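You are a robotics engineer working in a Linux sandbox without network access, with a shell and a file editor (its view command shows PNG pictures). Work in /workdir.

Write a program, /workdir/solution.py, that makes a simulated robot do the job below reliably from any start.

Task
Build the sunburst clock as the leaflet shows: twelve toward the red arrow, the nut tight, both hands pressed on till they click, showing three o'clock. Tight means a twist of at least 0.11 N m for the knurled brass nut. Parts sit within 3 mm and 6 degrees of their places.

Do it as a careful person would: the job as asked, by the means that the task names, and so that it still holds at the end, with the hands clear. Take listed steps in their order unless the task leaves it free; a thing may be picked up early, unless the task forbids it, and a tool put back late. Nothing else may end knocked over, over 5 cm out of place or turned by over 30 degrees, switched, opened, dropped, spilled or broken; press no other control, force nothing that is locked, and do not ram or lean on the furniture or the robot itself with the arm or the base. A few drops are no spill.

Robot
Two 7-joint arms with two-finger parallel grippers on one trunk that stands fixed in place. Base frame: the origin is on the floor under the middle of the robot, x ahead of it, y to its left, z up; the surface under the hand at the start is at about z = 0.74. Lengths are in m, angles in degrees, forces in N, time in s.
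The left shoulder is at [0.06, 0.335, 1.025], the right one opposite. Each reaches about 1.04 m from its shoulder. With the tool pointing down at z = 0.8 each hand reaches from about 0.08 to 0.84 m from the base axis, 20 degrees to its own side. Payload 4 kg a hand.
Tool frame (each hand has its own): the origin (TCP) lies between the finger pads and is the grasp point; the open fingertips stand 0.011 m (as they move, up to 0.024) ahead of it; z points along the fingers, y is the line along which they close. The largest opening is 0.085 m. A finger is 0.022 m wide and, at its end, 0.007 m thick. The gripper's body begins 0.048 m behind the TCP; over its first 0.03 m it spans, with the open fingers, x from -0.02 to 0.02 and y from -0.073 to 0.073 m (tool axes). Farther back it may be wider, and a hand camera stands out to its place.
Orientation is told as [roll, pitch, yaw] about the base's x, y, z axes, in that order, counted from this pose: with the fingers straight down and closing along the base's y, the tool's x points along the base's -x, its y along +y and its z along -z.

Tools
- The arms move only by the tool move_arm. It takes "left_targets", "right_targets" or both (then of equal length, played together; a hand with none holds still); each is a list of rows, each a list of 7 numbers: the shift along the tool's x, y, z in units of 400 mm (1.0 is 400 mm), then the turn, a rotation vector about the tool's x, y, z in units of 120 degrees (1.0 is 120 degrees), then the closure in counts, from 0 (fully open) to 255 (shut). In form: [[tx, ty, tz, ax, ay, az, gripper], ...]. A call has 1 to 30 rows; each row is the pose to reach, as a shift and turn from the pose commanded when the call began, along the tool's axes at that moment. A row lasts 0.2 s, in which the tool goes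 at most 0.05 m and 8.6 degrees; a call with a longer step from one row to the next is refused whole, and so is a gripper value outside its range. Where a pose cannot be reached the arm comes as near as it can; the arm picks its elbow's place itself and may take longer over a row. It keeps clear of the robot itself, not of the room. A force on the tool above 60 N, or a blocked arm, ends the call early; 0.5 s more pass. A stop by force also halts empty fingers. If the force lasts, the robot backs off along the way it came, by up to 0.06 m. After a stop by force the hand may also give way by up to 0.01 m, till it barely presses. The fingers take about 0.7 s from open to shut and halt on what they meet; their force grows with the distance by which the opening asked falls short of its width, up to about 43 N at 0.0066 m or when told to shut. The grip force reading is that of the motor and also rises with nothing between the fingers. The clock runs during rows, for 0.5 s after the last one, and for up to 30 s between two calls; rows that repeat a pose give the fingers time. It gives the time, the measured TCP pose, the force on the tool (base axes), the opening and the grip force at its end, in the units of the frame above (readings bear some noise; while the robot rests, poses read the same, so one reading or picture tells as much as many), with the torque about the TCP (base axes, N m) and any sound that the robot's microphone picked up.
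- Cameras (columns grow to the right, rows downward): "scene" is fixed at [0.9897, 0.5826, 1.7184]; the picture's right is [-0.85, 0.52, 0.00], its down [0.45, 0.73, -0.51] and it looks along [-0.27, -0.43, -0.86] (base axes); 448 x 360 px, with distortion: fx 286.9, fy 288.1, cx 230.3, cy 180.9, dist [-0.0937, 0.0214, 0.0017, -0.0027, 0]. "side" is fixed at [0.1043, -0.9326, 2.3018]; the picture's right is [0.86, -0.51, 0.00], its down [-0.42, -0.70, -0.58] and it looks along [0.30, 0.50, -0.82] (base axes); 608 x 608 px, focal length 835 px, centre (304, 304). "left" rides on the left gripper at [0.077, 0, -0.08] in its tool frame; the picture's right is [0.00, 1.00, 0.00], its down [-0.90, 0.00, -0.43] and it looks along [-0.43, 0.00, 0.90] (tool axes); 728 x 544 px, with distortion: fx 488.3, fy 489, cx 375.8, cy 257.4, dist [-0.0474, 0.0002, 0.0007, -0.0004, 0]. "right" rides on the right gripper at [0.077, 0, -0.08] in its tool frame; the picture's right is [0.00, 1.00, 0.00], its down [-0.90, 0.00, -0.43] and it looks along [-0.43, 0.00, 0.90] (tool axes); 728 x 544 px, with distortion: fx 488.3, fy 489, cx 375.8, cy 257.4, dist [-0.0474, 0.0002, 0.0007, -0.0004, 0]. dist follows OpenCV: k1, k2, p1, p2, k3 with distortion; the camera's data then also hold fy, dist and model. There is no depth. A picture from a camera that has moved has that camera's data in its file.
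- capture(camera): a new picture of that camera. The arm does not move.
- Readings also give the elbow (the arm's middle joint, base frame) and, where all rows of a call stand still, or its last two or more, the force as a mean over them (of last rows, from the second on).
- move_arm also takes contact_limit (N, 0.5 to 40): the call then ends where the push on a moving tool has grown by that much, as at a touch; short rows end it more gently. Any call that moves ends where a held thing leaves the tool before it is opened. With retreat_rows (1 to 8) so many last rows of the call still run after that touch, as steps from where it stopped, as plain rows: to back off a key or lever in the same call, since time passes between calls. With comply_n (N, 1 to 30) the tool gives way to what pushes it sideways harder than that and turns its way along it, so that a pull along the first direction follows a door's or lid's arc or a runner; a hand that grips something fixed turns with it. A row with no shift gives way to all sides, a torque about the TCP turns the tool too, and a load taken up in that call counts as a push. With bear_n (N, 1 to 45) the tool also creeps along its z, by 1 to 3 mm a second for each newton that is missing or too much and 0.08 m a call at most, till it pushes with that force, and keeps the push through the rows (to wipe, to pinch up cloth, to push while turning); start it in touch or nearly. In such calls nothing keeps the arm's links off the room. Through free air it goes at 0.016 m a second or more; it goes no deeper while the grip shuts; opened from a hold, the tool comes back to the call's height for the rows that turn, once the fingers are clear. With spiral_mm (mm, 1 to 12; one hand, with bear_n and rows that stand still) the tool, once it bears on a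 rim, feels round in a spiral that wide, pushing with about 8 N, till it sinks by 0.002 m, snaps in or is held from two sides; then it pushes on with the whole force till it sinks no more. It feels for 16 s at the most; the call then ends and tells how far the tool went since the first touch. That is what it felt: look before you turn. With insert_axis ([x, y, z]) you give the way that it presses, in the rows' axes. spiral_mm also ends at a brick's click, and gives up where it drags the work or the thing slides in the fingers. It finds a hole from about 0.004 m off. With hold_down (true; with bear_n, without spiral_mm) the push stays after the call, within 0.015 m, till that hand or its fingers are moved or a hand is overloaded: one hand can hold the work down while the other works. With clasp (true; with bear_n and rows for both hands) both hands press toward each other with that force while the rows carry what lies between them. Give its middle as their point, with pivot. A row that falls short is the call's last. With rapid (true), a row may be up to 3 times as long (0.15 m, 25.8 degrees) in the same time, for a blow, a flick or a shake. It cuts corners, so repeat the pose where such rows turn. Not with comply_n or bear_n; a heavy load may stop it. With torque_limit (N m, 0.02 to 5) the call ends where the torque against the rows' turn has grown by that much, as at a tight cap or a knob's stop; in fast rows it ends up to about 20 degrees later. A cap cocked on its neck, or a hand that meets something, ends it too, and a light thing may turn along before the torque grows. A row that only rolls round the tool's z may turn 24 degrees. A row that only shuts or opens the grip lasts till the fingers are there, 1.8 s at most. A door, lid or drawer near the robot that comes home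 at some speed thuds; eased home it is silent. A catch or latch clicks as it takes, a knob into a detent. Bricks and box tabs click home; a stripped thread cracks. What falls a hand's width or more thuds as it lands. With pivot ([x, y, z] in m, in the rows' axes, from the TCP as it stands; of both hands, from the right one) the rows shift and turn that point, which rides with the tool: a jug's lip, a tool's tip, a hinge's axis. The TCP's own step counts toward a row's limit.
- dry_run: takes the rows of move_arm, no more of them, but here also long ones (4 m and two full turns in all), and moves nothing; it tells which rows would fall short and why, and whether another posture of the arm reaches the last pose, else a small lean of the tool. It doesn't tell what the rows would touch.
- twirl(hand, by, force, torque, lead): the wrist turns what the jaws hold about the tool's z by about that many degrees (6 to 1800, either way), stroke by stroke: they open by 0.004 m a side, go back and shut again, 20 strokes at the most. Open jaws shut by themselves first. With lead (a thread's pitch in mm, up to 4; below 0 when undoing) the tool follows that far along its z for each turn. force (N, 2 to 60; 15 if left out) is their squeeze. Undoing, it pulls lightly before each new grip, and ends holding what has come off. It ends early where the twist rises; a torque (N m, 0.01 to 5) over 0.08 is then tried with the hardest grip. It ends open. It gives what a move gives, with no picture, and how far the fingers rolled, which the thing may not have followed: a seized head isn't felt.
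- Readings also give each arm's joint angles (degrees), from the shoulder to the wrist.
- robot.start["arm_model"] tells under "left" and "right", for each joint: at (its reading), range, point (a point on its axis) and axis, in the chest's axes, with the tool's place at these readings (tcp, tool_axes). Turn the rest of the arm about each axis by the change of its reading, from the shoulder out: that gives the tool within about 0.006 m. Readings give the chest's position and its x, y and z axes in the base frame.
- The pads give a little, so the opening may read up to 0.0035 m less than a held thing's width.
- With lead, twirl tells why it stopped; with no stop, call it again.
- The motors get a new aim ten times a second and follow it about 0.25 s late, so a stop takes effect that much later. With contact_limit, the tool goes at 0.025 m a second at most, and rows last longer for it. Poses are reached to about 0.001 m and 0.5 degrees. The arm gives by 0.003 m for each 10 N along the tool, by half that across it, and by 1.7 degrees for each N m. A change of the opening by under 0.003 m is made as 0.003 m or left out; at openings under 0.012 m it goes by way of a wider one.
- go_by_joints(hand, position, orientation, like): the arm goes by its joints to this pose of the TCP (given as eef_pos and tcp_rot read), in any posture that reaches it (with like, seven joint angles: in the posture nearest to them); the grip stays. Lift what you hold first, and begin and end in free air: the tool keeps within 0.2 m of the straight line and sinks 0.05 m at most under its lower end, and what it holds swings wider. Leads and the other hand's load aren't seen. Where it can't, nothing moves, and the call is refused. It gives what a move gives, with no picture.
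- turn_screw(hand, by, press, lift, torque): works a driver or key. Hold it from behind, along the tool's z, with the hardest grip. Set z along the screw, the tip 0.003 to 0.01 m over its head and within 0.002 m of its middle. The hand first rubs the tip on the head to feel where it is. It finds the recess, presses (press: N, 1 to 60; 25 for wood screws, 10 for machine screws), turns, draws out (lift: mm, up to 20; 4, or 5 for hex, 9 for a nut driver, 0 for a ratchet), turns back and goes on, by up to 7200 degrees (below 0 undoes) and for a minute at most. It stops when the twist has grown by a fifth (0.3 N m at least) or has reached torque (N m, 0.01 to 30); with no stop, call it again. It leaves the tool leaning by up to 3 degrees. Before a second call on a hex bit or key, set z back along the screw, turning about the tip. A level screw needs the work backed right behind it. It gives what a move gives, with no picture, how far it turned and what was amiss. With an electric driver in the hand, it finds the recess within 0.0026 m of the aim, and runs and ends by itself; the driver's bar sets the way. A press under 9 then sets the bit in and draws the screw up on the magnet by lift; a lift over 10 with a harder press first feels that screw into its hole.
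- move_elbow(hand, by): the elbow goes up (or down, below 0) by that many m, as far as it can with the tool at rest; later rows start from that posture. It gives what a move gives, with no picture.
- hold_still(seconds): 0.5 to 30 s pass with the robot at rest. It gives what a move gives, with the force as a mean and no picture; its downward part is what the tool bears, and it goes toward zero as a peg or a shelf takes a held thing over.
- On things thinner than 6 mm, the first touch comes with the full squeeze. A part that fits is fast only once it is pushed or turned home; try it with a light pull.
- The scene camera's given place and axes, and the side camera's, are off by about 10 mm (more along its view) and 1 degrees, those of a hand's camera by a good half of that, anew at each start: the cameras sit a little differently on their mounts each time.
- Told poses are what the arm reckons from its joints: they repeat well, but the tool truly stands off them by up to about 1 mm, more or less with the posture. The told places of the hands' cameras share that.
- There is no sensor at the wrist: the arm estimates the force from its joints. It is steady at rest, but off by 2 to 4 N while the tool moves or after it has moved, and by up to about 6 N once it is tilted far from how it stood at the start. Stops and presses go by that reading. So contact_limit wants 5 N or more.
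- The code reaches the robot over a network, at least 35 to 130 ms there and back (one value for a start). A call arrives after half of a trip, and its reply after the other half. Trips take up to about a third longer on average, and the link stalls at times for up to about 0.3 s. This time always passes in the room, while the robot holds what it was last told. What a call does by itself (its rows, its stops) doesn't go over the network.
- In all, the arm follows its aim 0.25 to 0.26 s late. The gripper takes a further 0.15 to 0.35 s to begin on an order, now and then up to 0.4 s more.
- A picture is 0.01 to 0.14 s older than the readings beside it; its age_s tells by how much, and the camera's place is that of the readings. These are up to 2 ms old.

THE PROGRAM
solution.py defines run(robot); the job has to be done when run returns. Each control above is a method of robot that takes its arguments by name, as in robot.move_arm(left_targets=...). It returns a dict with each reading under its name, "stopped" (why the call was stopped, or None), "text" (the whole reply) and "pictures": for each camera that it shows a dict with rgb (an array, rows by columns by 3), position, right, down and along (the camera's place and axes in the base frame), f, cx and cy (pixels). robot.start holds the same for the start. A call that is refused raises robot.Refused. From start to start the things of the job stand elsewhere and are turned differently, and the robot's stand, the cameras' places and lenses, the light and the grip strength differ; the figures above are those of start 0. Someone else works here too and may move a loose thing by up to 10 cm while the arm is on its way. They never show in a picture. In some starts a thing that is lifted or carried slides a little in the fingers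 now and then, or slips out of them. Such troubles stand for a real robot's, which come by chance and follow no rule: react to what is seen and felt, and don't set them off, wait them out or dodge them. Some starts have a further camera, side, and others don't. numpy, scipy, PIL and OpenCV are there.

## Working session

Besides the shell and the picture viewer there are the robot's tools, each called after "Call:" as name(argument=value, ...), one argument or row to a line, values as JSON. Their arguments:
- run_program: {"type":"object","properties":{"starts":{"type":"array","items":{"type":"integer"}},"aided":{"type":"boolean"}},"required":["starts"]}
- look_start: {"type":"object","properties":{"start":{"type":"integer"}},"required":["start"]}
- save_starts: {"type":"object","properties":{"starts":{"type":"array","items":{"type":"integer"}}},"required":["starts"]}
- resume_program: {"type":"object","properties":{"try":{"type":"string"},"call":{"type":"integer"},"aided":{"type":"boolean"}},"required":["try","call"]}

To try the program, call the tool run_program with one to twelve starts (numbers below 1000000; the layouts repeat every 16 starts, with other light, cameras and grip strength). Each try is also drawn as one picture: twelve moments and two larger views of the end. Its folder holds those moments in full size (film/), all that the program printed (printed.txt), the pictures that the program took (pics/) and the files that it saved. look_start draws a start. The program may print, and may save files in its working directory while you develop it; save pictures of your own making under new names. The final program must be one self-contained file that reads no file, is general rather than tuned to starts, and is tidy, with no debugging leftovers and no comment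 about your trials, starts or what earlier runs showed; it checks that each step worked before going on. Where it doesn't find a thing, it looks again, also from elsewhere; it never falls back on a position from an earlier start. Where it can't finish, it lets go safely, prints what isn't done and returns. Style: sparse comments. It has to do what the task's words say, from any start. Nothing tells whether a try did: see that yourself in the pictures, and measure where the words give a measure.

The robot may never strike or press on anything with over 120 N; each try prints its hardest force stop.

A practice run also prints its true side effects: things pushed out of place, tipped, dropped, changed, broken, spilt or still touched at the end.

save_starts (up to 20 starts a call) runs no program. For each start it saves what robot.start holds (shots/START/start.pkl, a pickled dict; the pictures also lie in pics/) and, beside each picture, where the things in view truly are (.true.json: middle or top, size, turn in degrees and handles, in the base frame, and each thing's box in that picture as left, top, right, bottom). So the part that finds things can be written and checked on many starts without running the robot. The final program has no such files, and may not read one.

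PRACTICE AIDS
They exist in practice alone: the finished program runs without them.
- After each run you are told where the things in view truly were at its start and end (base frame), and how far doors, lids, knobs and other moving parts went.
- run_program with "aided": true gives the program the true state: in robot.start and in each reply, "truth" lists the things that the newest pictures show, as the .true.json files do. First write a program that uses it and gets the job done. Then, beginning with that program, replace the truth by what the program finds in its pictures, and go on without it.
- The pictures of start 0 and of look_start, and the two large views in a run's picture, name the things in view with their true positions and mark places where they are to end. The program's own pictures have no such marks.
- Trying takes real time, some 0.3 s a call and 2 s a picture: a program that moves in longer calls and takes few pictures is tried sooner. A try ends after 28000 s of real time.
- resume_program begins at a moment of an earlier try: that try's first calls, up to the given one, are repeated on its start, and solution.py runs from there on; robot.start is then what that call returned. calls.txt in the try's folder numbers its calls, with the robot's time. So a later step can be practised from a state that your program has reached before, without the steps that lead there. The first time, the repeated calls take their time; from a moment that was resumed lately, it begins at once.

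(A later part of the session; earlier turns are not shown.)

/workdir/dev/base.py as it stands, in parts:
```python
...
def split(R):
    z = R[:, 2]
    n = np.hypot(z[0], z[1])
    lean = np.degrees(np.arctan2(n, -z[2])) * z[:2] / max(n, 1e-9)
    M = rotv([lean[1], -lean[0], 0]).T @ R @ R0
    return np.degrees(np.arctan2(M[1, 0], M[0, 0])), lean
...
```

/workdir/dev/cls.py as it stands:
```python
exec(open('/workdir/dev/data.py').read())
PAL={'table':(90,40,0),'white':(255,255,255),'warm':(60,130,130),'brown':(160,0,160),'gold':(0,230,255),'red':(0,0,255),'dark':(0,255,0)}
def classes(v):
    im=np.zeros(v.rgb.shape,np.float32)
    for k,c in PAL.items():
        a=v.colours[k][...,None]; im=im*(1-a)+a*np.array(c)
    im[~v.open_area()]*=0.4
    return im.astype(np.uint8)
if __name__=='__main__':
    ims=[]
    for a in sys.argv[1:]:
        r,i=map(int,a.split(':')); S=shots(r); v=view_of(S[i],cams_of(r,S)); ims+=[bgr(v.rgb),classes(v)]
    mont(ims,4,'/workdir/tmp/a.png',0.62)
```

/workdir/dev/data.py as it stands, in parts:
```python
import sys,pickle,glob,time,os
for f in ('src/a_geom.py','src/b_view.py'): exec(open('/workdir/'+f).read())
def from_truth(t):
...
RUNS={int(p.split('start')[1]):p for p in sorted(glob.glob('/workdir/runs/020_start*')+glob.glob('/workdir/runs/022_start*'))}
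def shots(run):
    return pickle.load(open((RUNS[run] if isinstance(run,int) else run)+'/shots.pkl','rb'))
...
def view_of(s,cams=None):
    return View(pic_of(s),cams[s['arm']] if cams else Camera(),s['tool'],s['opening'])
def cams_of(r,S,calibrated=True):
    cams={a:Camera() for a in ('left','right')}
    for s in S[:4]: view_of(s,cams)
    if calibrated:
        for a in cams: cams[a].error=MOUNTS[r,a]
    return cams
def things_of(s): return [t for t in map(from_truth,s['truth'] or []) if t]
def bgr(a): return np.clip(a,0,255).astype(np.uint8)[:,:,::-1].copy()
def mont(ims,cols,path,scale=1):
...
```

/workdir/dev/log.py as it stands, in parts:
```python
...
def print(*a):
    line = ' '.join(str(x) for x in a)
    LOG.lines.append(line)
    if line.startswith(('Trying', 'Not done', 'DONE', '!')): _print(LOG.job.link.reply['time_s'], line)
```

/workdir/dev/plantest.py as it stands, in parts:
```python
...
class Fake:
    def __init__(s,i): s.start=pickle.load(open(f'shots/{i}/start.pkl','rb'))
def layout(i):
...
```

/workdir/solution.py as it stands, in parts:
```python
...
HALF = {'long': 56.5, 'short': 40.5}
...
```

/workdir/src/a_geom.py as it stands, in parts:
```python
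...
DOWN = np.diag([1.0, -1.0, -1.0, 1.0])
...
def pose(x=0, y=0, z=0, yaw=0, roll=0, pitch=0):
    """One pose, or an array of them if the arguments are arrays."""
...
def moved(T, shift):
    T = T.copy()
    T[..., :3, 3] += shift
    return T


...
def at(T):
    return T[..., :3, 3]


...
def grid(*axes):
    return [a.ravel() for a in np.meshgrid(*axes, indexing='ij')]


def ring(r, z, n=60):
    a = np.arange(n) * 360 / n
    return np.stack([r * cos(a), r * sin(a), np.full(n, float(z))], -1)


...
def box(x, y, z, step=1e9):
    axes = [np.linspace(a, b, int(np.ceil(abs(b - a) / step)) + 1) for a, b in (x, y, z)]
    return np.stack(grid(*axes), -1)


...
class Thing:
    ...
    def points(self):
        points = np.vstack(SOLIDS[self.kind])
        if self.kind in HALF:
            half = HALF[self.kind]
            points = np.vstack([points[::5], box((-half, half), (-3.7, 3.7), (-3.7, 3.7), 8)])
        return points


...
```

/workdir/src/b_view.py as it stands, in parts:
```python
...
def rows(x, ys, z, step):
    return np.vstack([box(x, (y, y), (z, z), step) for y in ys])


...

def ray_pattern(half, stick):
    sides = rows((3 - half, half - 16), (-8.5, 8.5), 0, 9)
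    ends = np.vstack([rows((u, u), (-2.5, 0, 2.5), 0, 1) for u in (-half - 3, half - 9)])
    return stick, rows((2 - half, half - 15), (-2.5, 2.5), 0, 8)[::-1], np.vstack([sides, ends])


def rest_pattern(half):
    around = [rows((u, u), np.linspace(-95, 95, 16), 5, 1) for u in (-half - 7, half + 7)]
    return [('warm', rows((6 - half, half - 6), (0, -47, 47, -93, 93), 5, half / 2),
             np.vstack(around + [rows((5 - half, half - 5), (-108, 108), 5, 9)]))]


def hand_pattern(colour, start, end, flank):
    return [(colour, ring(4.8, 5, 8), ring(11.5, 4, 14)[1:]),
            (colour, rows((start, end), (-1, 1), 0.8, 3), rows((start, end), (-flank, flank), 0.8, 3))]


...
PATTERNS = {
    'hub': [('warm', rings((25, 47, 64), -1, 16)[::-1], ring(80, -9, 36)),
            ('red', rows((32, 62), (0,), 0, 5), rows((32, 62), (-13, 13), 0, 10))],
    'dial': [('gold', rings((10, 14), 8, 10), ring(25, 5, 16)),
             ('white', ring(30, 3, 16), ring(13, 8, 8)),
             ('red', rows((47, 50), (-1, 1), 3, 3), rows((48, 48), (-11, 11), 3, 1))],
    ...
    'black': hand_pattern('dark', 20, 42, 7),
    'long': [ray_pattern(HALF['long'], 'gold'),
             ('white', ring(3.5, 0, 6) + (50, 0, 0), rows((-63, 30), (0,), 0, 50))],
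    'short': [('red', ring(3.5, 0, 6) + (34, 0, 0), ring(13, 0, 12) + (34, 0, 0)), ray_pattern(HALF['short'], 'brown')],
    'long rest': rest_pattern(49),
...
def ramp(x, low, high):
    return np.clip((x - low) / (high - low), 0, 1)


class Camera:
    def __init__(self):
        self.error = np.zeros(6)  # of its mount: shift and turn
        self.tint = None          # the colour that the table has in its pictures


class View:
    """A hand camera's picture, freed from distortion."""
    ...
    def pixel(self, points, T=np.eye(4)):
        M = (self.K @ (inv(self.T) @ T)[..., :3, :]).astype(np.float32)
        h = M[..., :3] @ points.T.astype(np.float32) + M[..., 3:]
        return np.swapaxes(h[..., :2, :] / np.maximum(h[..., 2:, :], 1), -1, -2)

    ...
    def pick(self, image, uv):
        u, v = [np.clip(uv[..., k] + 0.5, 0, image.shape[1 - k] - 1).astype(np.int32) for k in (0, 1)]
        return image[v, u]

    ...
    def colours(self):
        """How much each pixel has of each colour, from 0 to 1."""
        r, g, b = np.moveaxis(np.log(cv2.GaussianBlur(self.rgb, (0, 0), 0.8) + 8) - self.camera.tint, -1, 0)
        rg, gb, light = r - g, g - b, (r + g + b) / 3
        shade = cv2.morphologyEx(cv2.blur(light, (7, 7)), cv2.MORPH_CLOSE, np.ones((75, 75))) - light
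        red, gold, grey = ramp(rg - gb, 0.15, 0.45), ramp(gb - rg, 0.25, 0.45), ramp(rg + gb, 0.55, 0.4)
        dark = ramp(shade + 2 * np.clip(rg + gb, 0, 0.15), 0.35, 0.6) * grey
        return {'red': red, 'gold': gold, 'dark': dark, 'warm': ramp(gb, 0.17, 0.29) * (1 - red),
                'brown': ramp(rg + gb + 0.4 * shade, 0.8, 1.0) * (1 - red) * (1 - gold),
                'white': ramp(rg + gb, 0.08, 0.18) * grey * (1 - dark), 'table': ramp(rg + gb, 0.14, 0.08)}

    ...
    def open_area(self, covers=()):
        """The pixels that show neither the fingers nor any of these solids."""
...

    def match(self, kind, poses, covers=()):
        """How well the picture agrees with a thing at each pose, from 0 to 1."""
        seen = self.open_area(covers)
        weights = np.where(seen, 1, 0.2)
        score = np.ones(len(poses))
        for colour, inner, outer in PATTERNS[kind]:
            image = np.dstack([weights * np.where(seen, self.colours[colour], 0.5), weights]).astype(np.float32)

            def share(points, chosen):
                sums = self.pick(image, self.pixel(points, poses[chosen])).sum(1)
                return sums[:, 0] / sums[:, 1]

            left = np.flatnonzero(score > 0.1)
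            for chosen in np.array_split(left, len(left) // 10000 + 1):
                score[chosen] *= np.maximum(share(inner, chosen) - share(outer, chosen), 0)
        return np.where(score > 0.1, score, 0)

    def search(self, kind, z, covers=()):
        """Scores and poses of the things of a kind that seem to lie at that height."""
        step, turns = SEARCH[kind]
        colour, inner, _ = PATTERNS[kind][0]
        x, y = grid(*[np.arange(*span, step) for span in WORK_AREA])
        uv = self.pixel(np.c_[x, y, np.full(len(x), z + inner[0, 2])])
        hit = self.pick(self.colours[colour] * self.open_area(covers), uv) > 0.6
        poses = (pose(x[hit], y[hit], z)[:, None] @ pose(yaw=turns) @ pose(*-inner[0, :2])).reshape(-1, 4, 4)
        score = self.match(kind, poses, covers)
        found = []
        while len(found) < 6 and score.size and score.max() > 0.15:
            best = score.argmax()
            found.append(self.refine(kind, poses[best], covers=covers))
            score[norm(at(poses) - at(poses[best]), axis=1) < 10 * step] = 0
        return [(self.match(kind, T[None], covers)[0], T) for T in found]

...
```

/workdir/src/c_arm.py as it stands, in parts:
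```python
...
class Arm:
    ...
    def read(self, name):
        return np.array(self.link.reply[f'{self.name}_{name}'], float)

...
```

View /workdir/tmp/a.png

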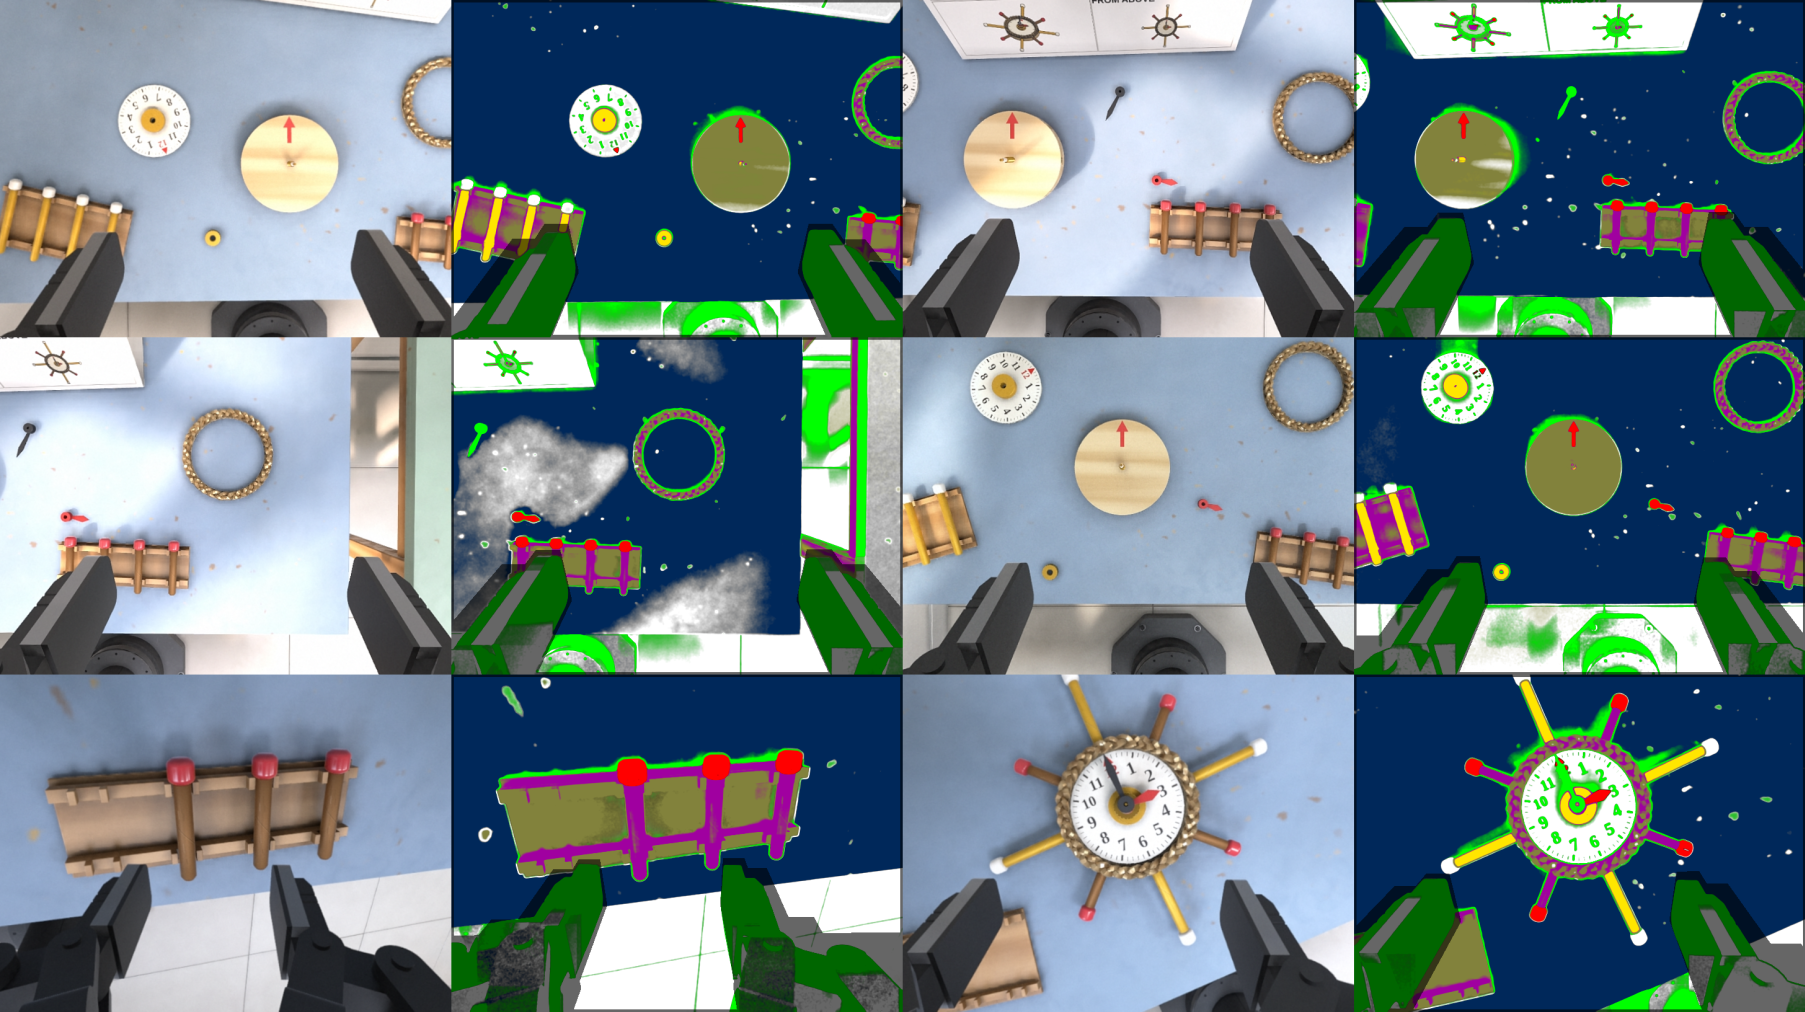

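Call:
save_starts(
  starts=[100,101,102,103,104,105,106,107,108,109,110,111,112,113,114,115,116,117,118,119],
)

```text
shots/100: start.pkl, pics/000_scene.true.json, pics/000_right.true.json, pics/000_left.true.json, pics/000_side.true.json
shots/101: start.pkl, pics/000_scene.true.json, pics/000_right.true.json, pics/000_left.true.json, pics/000_side.true.json
shots/102: start.pkl, pics/000_scene.true.json, pics/000_right.true.json, pics/000_left.true.json, pics/000_side.true.json
shots/103: start.pkl, pics/000_scene.true.json, pics/000_right.true.json, pics/000_left.true.json, pics/000_side.true.json
shots/104: start.pkl, pics/000_scene.true.json, pics/000_right.true.json, pics/000_left.true.json, pics/000_side.true.json
shots/105: start.pkl, pics/000_scene.true.json, pics/000_right.true.json, pics/000_left.true.json, pics/000_side.true.json
shots/106: start.pkl, pics/000_scene.true.json, pics/000_right.true.json, pics/000_left.true.json, pics/000_side.true.json
shots/107: start.pkl, pics/000_scene.true.json, pics/000_right.true.json, pics/000_left.true.json, pics/000_side.true.json
shots/108: start.pkl, pics/000_scene.true.json, pics/000_right.true.json, pics/000_left.true.json, pics/000_side.true.json
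shots/109: start.pkl, pics/000_scene.true.json, pics/000_right.true.json, pics/000_left.true.json, pics/000_side.true.json
shots/110: start.pkl, pics/000_scene.true.json, pics/000_right.true.json, pics/000_left.true.json, pics/000_side.true.json
shots/111: start.pkl, pics/000_scene.true.json, pics/000_right.true.json, pics/000_left.true.json, pics/000_side.true.json
shots/112: start.pkl, pics/000_scene.true.json, pics/000_right.true.json, pics/000_left.true.json, pics/000_side.true.json
shots/113: start.pkl, pics/000_scene.true.json, pics/000_right.true.json, pics/000_left.true.json, pics/000_side.true.json
shots/114: start.pkl, pics/000_scene.true.json, pics/000_right.true.json, pics/000_left.true.json, pics/000_side.true.json
shots/115: start.pkl, pics/000_scene.true.json, pics/000_right.true.json, pics/000_left.true.json, pics/000_side.true.json
shots/116: start.pkl, pics/000_scene.true.json, pics/000_right.true.json, pics/000_left.true.json, pics/000_side.true.json
shots/117: start.pkl, pics/000_scene.true.json, pics/000_right.true.json, pics/000_left.true.json, pics/000_side.true.json
shots/118: start.pkl, pics/000_scene.true.json, pics/000_right.true.json, pics/000_left.true.json, pics/000_side.true.json
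shots/119: start.pkl, pics/000_scene.true.json, pics/000_right.true.json, pics/000_left.true.json, pics/000_side.true.json
```

Call:
save_starts(
  starts=[120,121,122,123,124,125,126,127,128,129,130,131,132,133,134,135,136,137,138,139],
)

```text
shots/120: start.pkl, pics/000_scene.true.json, pics/000_right.true.json, pics/000_left.true.json, pics/000_side.true.json
shots/121: start.pkl, pics/000_scene.true.json, pics/000_right.true.json, pics/000_left.true.json, pics/000_side.true.json
shots/122: start.pkl, pics/000_scene.true.json, pics/000_right.true.json, pics/000_left.true.json, pics/000_side.true.json
shots/123: start.pkl, pics/000_scene.true.json, pics/000_right.true.json, pics/000_left.true.json, pics/000_side.true.json
shots/124: start.pkl, pics/000_scene.true.json, pics/000_right.true.json, pics/000_left.true.json, pics/000_side.true.json
shots/125: start.pkl, pics/000_scene.true.json, pics/000_right.true.json, pics/000_left.true.json, pics/000_side.true.json
shots/126: start.pkl, pics/000_scene.true.json, pics/000_right.true.json, pics/000_left.true.json, pics/000_side.true.json
shots/127: start.pkl, pics/000_scene.true.json, pics/000_right.true.json, pics/000_left.true.json, pics/000_side.true.json
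shots/128: start.pkl, pics/000_scene.true.json, pics/000_right.true.json, pics/000_left.true.json, pics/000_side.true.json
shots/129: start.pkl, pics/000_scene.true.json, pics/000_right.true.json, pics/000_left.true.json, pics/000_side.true.json
shots/130: start.pkl, pics/000_scene.true.json, pics/000_right.true.json, pics/000_left.true.json, pics/000_side.true.json
shots/131: start.pkl, pics/000_scene.true.json, pics/000_right.true.json, pics/000_left.true.json, pics/000_side.true.json
shots/132: start.pkl, pics/000_scene.true.json, pics/000_right.true.json, pics/000_left.true.json, pics/000_side.true.json
shots/133: start.pkl, pics/000_scene.true.json, pics/000_right.true.json, pics/000_left.true.json, pics/000_side.true.json
shots/134: start.pkl, pics/000_scene.true.json, pics/000_right.true.json, pics/000_left.true.json, pics/000_side.true.json
shots/135: start.pkl, pics/000_scene.true.json, pics/000_right.true.json, pics/000_left.true.json, pics/000_side.true.json
shots/136: start.pkl, pics/000_scene.true.json, pics/000_right.true.json, pics/000_left.true.json, pics/000_side.true.json
shots/137: start.pkl, pics/000_scene.true.json, pics/000_right.true.json, pics/000_left.true.json, pics/000_side.true.json
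shots/138: start.pkl, pics/000_scene.true.json, pics/000_right.true.json, pics/000_left.true.json, pics/000_side.true.json
shots/139: start.pkl, pics/000_scene.true.json, pics/000_right.true.json, pics/000_left.true.json, pics/000_side.true.json
```

```bash
cd /workdir; python3 - <<'EOF'
exec(open('dev/data.py').read())
ims=[]
for i in range(100,140):
    st=pickle.load(open(f'shots/{i}/start.pkl','rb'))
    for a in ('left','right'):
        im=bgr(st['pictures'][a]['rgb'])[:380,100:630].copy(); cv2.putText(im,f'{i}{a[0]}',(5,40),0,1.4,(0,0,0),3); ims.append(im)
mont(ims,10,'tmp/a.png',0.36)
EOF
```

```text
(no output)
```

View /workdir/tmp/a.png

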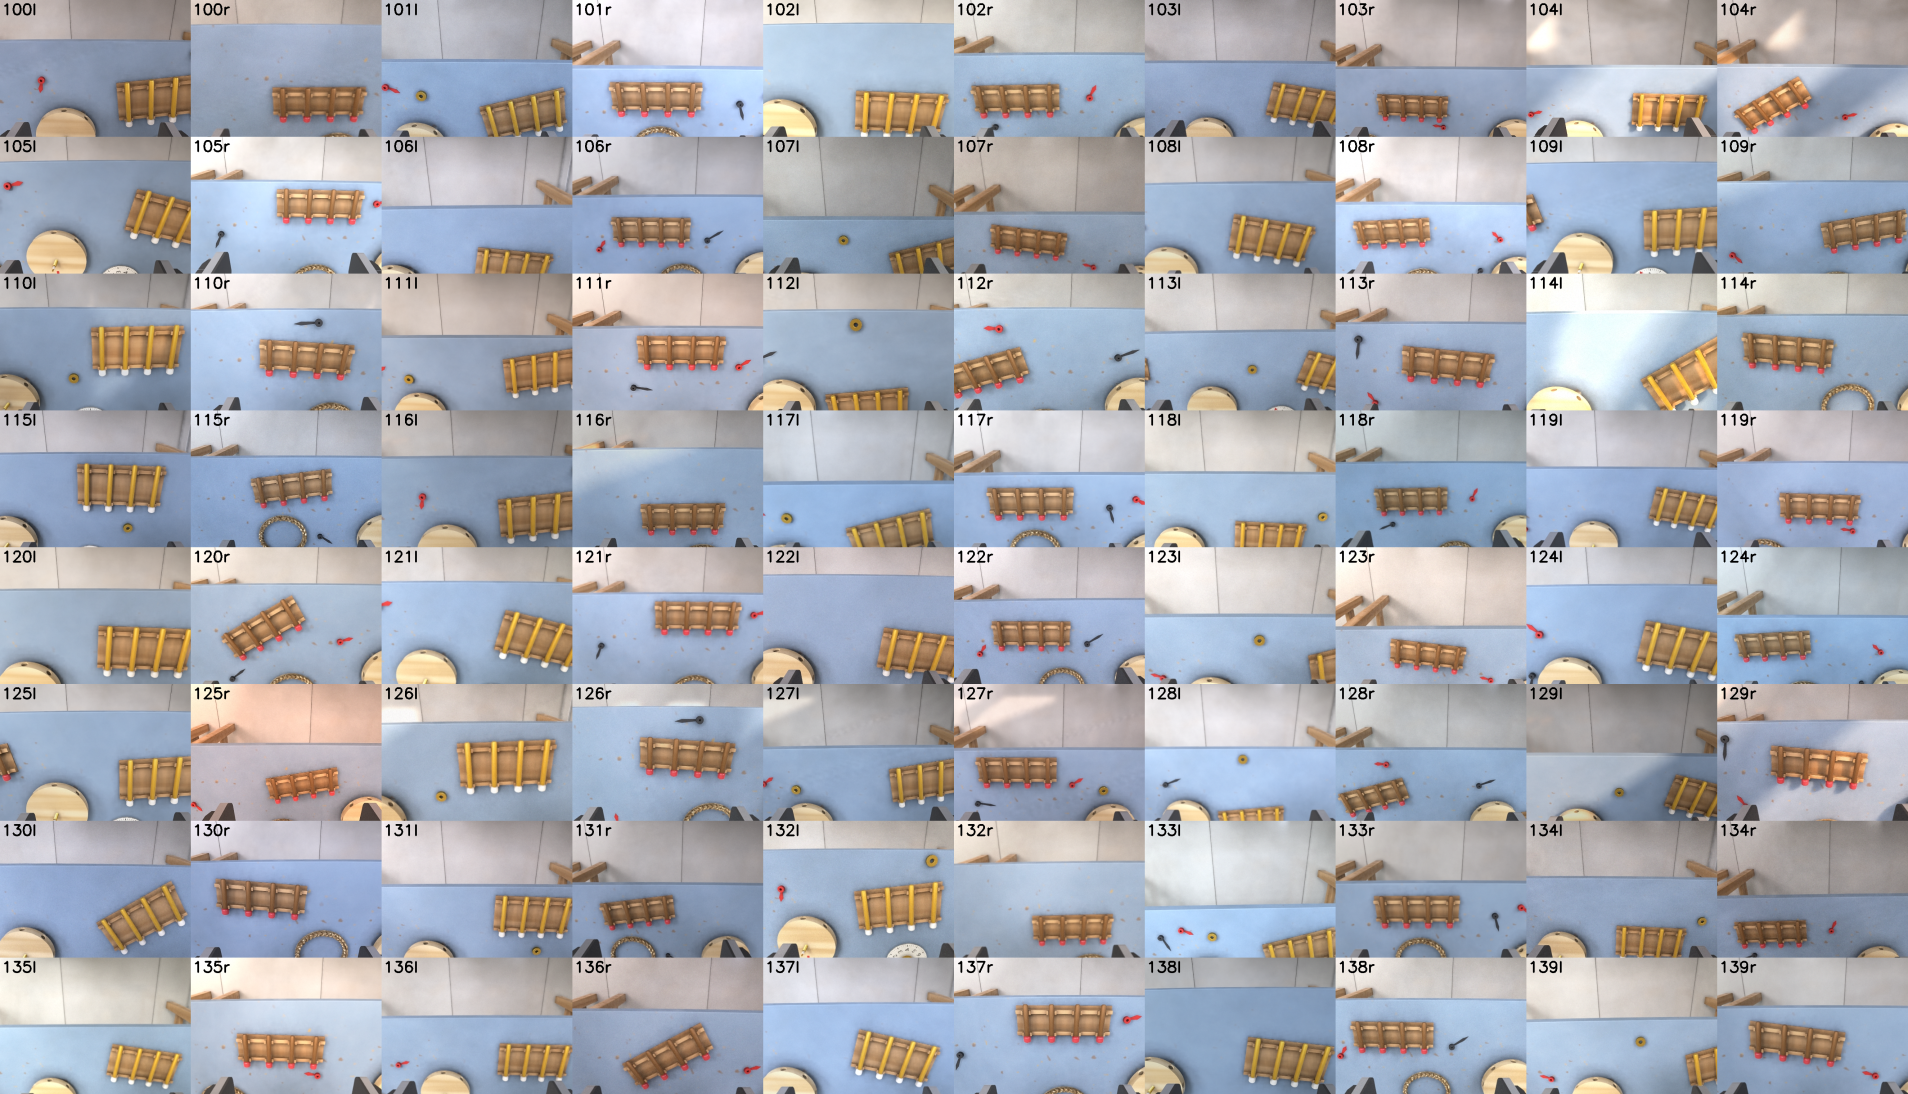

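```bash
cd /workdir; cat >> dev/data.py <<'EOF'
def start_view(i,a):
    import json
    st=pickle.load(open(f'/workdir/shots/{i}/start.pkl','rb')); r,p,y=st[a+'_tcp_rot']
    tool=pose(*1000*np.array(st[a+'_eef_pos']),y,0,p)@pose(roll=r)@pose(yaw=180)@DOWN
    t=json.load(open(f'/workdir/shots/{i}/pics/000_{a}.true.json')); t=t if isinstance(t,list) else t['things']
    return View(st['pictures'][a],Camera(),tool,85.2),[x for x in map(from_truth,t) if x]
EOF
python3 - <<'EOF'
exec(open('dev/cls.py').read().split("if __name__")[0])
ims=[]
for i,a in ((114,'left'),(104,'left'),(104,'right'),(129,'right'),(125,'right'),(105,'right')):
    v,_=start_view(i,a); ims+=[bgr(v.rgb),classes(v)]; print(i,v.camera.tint.round(2))
mont(ims,4,'tmp/a.png',0.62)
v,_=start_view(114,'left'); print(v.rgb[330:420:20,120:300:30].astype(int).reshape(5,-1))
EOF
```

```text
114 [-0.1   0.    0.09]
104 [-0.09 -0.01  0.09]
104 [-0.07 -0.01  0.08]
129 [-0.07 -0.02  0.09]
125 [ 0.01 -0.03  0.01]
105 [-0.13 -0.    0.13]
[[155 174 192 255 255 220 254 255 254 254 254 253 231 214 164 201 208 216]
 [254 242 180 255 255 200 252 254 219 253 251 228 255 254 226 151 149 143]
 [253 253 191 255 255 206 254 254 213 254 254 207 254 255 198 253 251 179]
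 [152 152 150  71  63  60 253 253 201 254 255 198 254 254 191 254 254 182]
 [ 73  71  70  71  70  65 255 255 192 254 254 231 255 255 234 254 254 223]]
```

View /workdir/tmp/a.png

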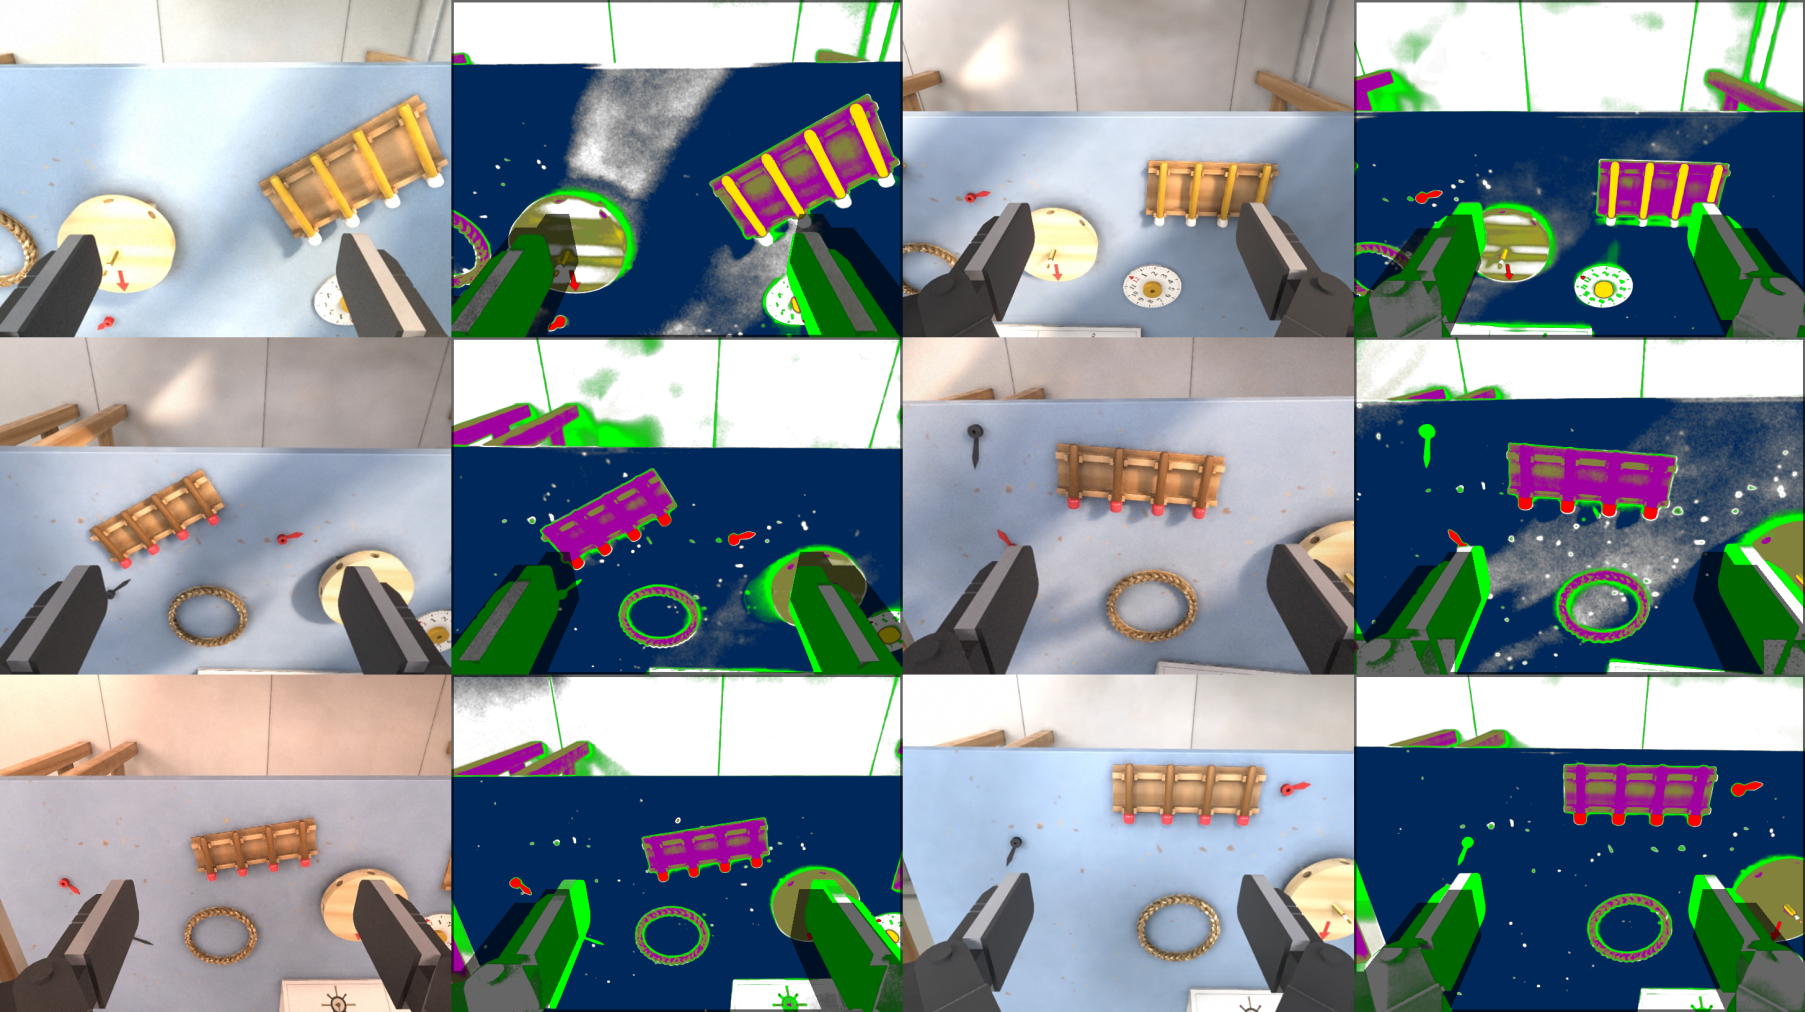

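```bash
cd /workdir; python3 - <<'EOF'
s=open('src/b_view.py').read()
a=s.index("    def match("); b=s.index("    def search(")
s=s[:a]+'''    def match(self, kind, poses, covers=()):
        """How well the picture agrees with a thing at each pose, from 0 to 1."""
        seen = self.open_area(covers)
        score = np.ones(len(poses))
        for colour, *sets in PATTERNS[kind]:
            image = np.dstack([self.colours[colour] * seen, seen]).astype(np.float32)
            left = np.flatnonzero(score > 0.1)
            for chosen in np.array_split(left, len(left) // 10000 + 1):
                inner, outer = [self.pick(image, self.pixel(points, poses[chosen])).mean(1) + (0, 1e-6) for points in sets]
                contrast = inner[:, 0] / inner[:, 1] - outer[:, 0] / outer[:, 1]
                score[chosen] *= np.tanh(2 * np.maximum(contrast, 0)) * ramp(np.minimum(inner, outer)[:, 1], 0.1, 0.6) \\
                    if colour == 'brown' else np.maximum(contrast, 0) * ramp(np.minimum(inner, outer)[:, 1], 0.1, 0.6)
        return np.where(score > 0.1, score, 0)

'''+s[b:]
s=s.replace("'brown': ramp(rg + gb + 0.4 * shade, 0.8, 1.0) * (1 - red) * (1 - gold),","'brown': np.clip(rg + gb + BS * shade - B0, 0, 1.2) * BG * (1 - red) * (1 - gold),")
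s=s.replace("class Camera:","BS, B0, BG = 0.5, 0.4, 1.5\n\n\nclass Camera:")
s=s.replace("'warm': ramp(gb, 0.17, 0.29) * (1 - red),","'warm': np.maximum(ramp(gb, 0.17, 0.29), bleached) * (1 - red),")
s=s.replace("        return {'red': red,","        bleached = ramp(self.rgb[..., 1] - self.rgb[..., 2], 6, 20) * (self.rgb[..., 1] > 247)\n        return {'red': red,")
a=s.index("def rest_pattern"); b=s.index("def hand_pattern")
s=s[:a]+'''def rest_pattern(half):
    inner = rows((6 - half, half - 6), (0, -47, 47, -93, 93), 5, half / 2)
    beside = np.vstack([box((half + 7,) * 2, (-95, 95), (5, 5), 13), rows((5 - half, half - 5), (108,), 5, 9)])
    return [('warm', inner, beside * (side, side, 1)) for side in (1, -1)]


'''+s[b:]
open('src/b_view.py','w').write(s)
EOF
cat > dev/brown.py <<'EOF'
exec(open('/workdir/dev/data.py').read())
np.set_printoptions(precision=2,suppress=True,linewidth=170)
cases=[]
for i in range(100,140):
    v,th=start_view(i,'right'); rays=[t for t in th if t.kind=='short']
    v.open_area=lambda covers=(),v=v: np.pad(np.ones((330,724),bool),((2,212),(2,2)))
    for t in rays:
        P=np.array([moved(t.T,(x,y,0)) for x in range(-24,25,2) for y in range(-16,17,2)])
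        pat=PATTERNS['short']; PATTERNS['short']=pat[:1]; sc=v.match('short',P); PATTERNS['short']=pat
        if sc.max()>0.8: cases.append((i,v,moved(t.T,at(P[sc>sc.max()-0.03]).mean(0)-at(t.T))))
for r in sorted(RUNS):
    S=shots(r); cams=cams_of(r,S)
    for s in S[:4]+[s for s in S if s['tag']=='pre' and s['time']<400][4:8]:
        v=view_of(s,cams)
        for t in things_of(s):
            if t.kind=='short' and t.T[2,3]<760 and v.pick(v.open_area(),v.pixel(t.points(),t.T)).all(): cases.append((r,v,t.T))
print(len(cases))
turns=np.arange(-180,180,3.); dx,dy=grid((-2,-1,0,1,2),(-2,-1,0,1,2))
loc=(pose(34+dx[:,None],dy[:,None],0,turns)@pose(-34)).reshape(-1,4,4)
for BS,B0,BG in ((0.5,0.4,1.5),(0.2,0.4,2),(1.0,0.4,1.2),(0.5,0.6,1.5)):
    for _,v,_ in cases: v.__dict__.pop('colours',None)
    out=[]
    for i,v,T in cases:
        sc=v.match('short',T@loc).reshape(25,-1).max(0)
        out.append((sc[np.abs(turns)<=3].max(),sc[np.abs(turns)>12].max(),i))
    o=np.array(out); m=o[:,0]-o[:,1]; k=np.argsort(m)[:5]
    print(BS,B0,BG,'true',np.percentile(o[:,0],(0,5,50)),'wrong',np.percentile(o[:,1],(50,95,100)),'margin',m[k],o[k,2].astype(int))
EOF
python3 dev/brown.py
```

```text
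292
0.5 0.4 1.5 true [0.64 0.79 0.87] wrong [0.7  0.9  0.94] margin [-0.08 -0.06 -0.05 -0.05 -0.03] [ 2  1 14  1  6]
0.2 0.4 2 true [0.67 0.84 0.9 ] wrong [0.7  0.87 0.9 ] margin [0.01 0.02 0.03 0.04 0.04] [14  2  4  1  1]
1.0 0.4 1.2 true [0.65 0.79 0.87] wrong [0.71 0.94 0.96] margin [-0.08 -0.08 -0.07 -0.06 -0.06] [ 2  1  1  6 14]
0.5 0.6 1.5 true [0.59 0.73 0.81] wrong [0.58 0.82 0.89] margin [-0.1  -0.07 -0.06 -0.05 -0.04] [ 2  1 14  1  6]
```

```bash
cd /workdir; python3 - <<'EOF'
s=open('src/b_view.py').read()
a=s.index("def ray_pattern"); b=s.index("def rest_pattern")
s=s[:a]+'''def stick_pattern(colour, half):
    inner = rows((half - 16, 2 - half), (-2.5, 2.5), 0, 6)
    end = rows((3 - half, 7 - half), (-2, 2), 0, 4), rows((-3 - half, -6 - half), (-2, 2), 0, 3)
    return [(colour, inner, rows((3 - half, half - 16), (y,), 0, 6)) for y in (-8.5, 8.5)] + [(colour, *end)]


'''+s[b:]
s=s.replace("""    'long': [ray_pattern(HALF['long'], 'gold'),
             ('white', ring(3.5, 0, 6) + (50, 0, 0), rows((-63, 30), (0,), 0, 50))],""","""    'long': [*stick_pattern('gold', HALF['long']), ('white', ring(3.5, 0, 6) + (50, 0, 0), rows((-63, 30), (0,), 0, 50))],""")
s=s.replace("ray_pattern(HALF['short'], 'brown')],","*stick_pattern('brown', HALF['short'])],")
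open('src/b_view.py','w').write(s)
s=open('dev/brown.py').read()
s=s.replace("((0.5,0.4,1.5),(0.2,0.4,2),(1.0,0.4,1.2),(0.5,0.6,1.5))","((0.5,0.4,1.5),(0.2,0.4,2),(0,0.4,3),(0.2,0.4,3),(0.2,0.5,4))")
open('dev/brown.py','w').write(s)
EOF
python3 dev/brown.py
```

```text
292
0.5 0.4 1.5 true [0.17 0.31 0.54] wrong [0.   0.39 0.71] margin [-0.04  0.12  0.13  0.14  0.15] [15  1  7 10 14]
0.2 0.4 2 true [0.26 0.42 0.63] wrong [0.   0.22 0.55] margin [0.26 0.27 0.29 0.3  0.31] [103 123 128  15 103]
0 0.4 3 true [0.41 0.63 0.82] wrong [0.   0.26 0.48] margin [0.39 0.41 0.44 0.47 0.49] [ 15 103 123 103 128]
0.2 0.4 3 true [0.45 0.68 0.86] wrong [0.   0.43 0.8 ] margin [0.18 0.22 0.25 0.26 0.27] [11  1 12 15 10]
0.2 0.5 4 true [0.59 0.84 0.94] wrong [0.   0.59 0.89] margin [0.11 0.18 0.18 0.19 0.19] [11 14  1 10  7]
```

```bash
cd /workdir; python3 - <<'EOF'
s=open('src/b_view.py').read()
a=s.index("                score[chosen] *= np.tanh"); b=s.index("        return np.where(score > 0.1")
s=s[:a]+"                score[chosen] *= np.clip(contrast, 0, 1) * ramp(np.minimum(inner, outer)[:, 1], 0.1, 0.6)\n"+s[b:]
open('src/b_view.py','w').write(s)
s=open('dev/brown.py').read()
s=s.replace("((0.5,0.4,1.5),(0.2,0.4,2),(0,0.4,3),(0.2,0.4,3),(0.2,0.5,4))","((0,0.4,4),(0,0.4,5),(0,0.4,6),(0,0.3,5),(0.08,0.4,5))")
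open('dev/brown.py','w').write(s)
EOF
python3 dev/brown.py
```

```text
292
0 0.4 4 true [0.29 0.54 0.94] wrong [0.   0.16 0.41] margin [0.29 0.33 0.33 0.37 0.46] [103 123 128 103 107]
0 0.4 5 true [0.45 0.83 1.  ] wrong [0.   0.28 0.51] margin [0.45 0.49 0.51 0.52 0.54] [103  11 123 128  12]
0 0.4 6 true [0.64 0.97 1.  ] wrong [0.   0.38 0.64] margin [0.36 0.39 0.4  0.45 0.47] [ 5 11 15 12  1]
0 0.3 5 true [0.45 0.83 1.  ] wrong [0.   0.34 0.51] margin [0.45 0.49 0.49 0.51 0.51] [103   5  15  11 123]
0.08 0.4 5 true [0.48 0.91 1.  ] wrong [0.   0.36 0.72] margin [0.28 0.35 0.36 0.42 0.46] [11  1 12  5 10]
```

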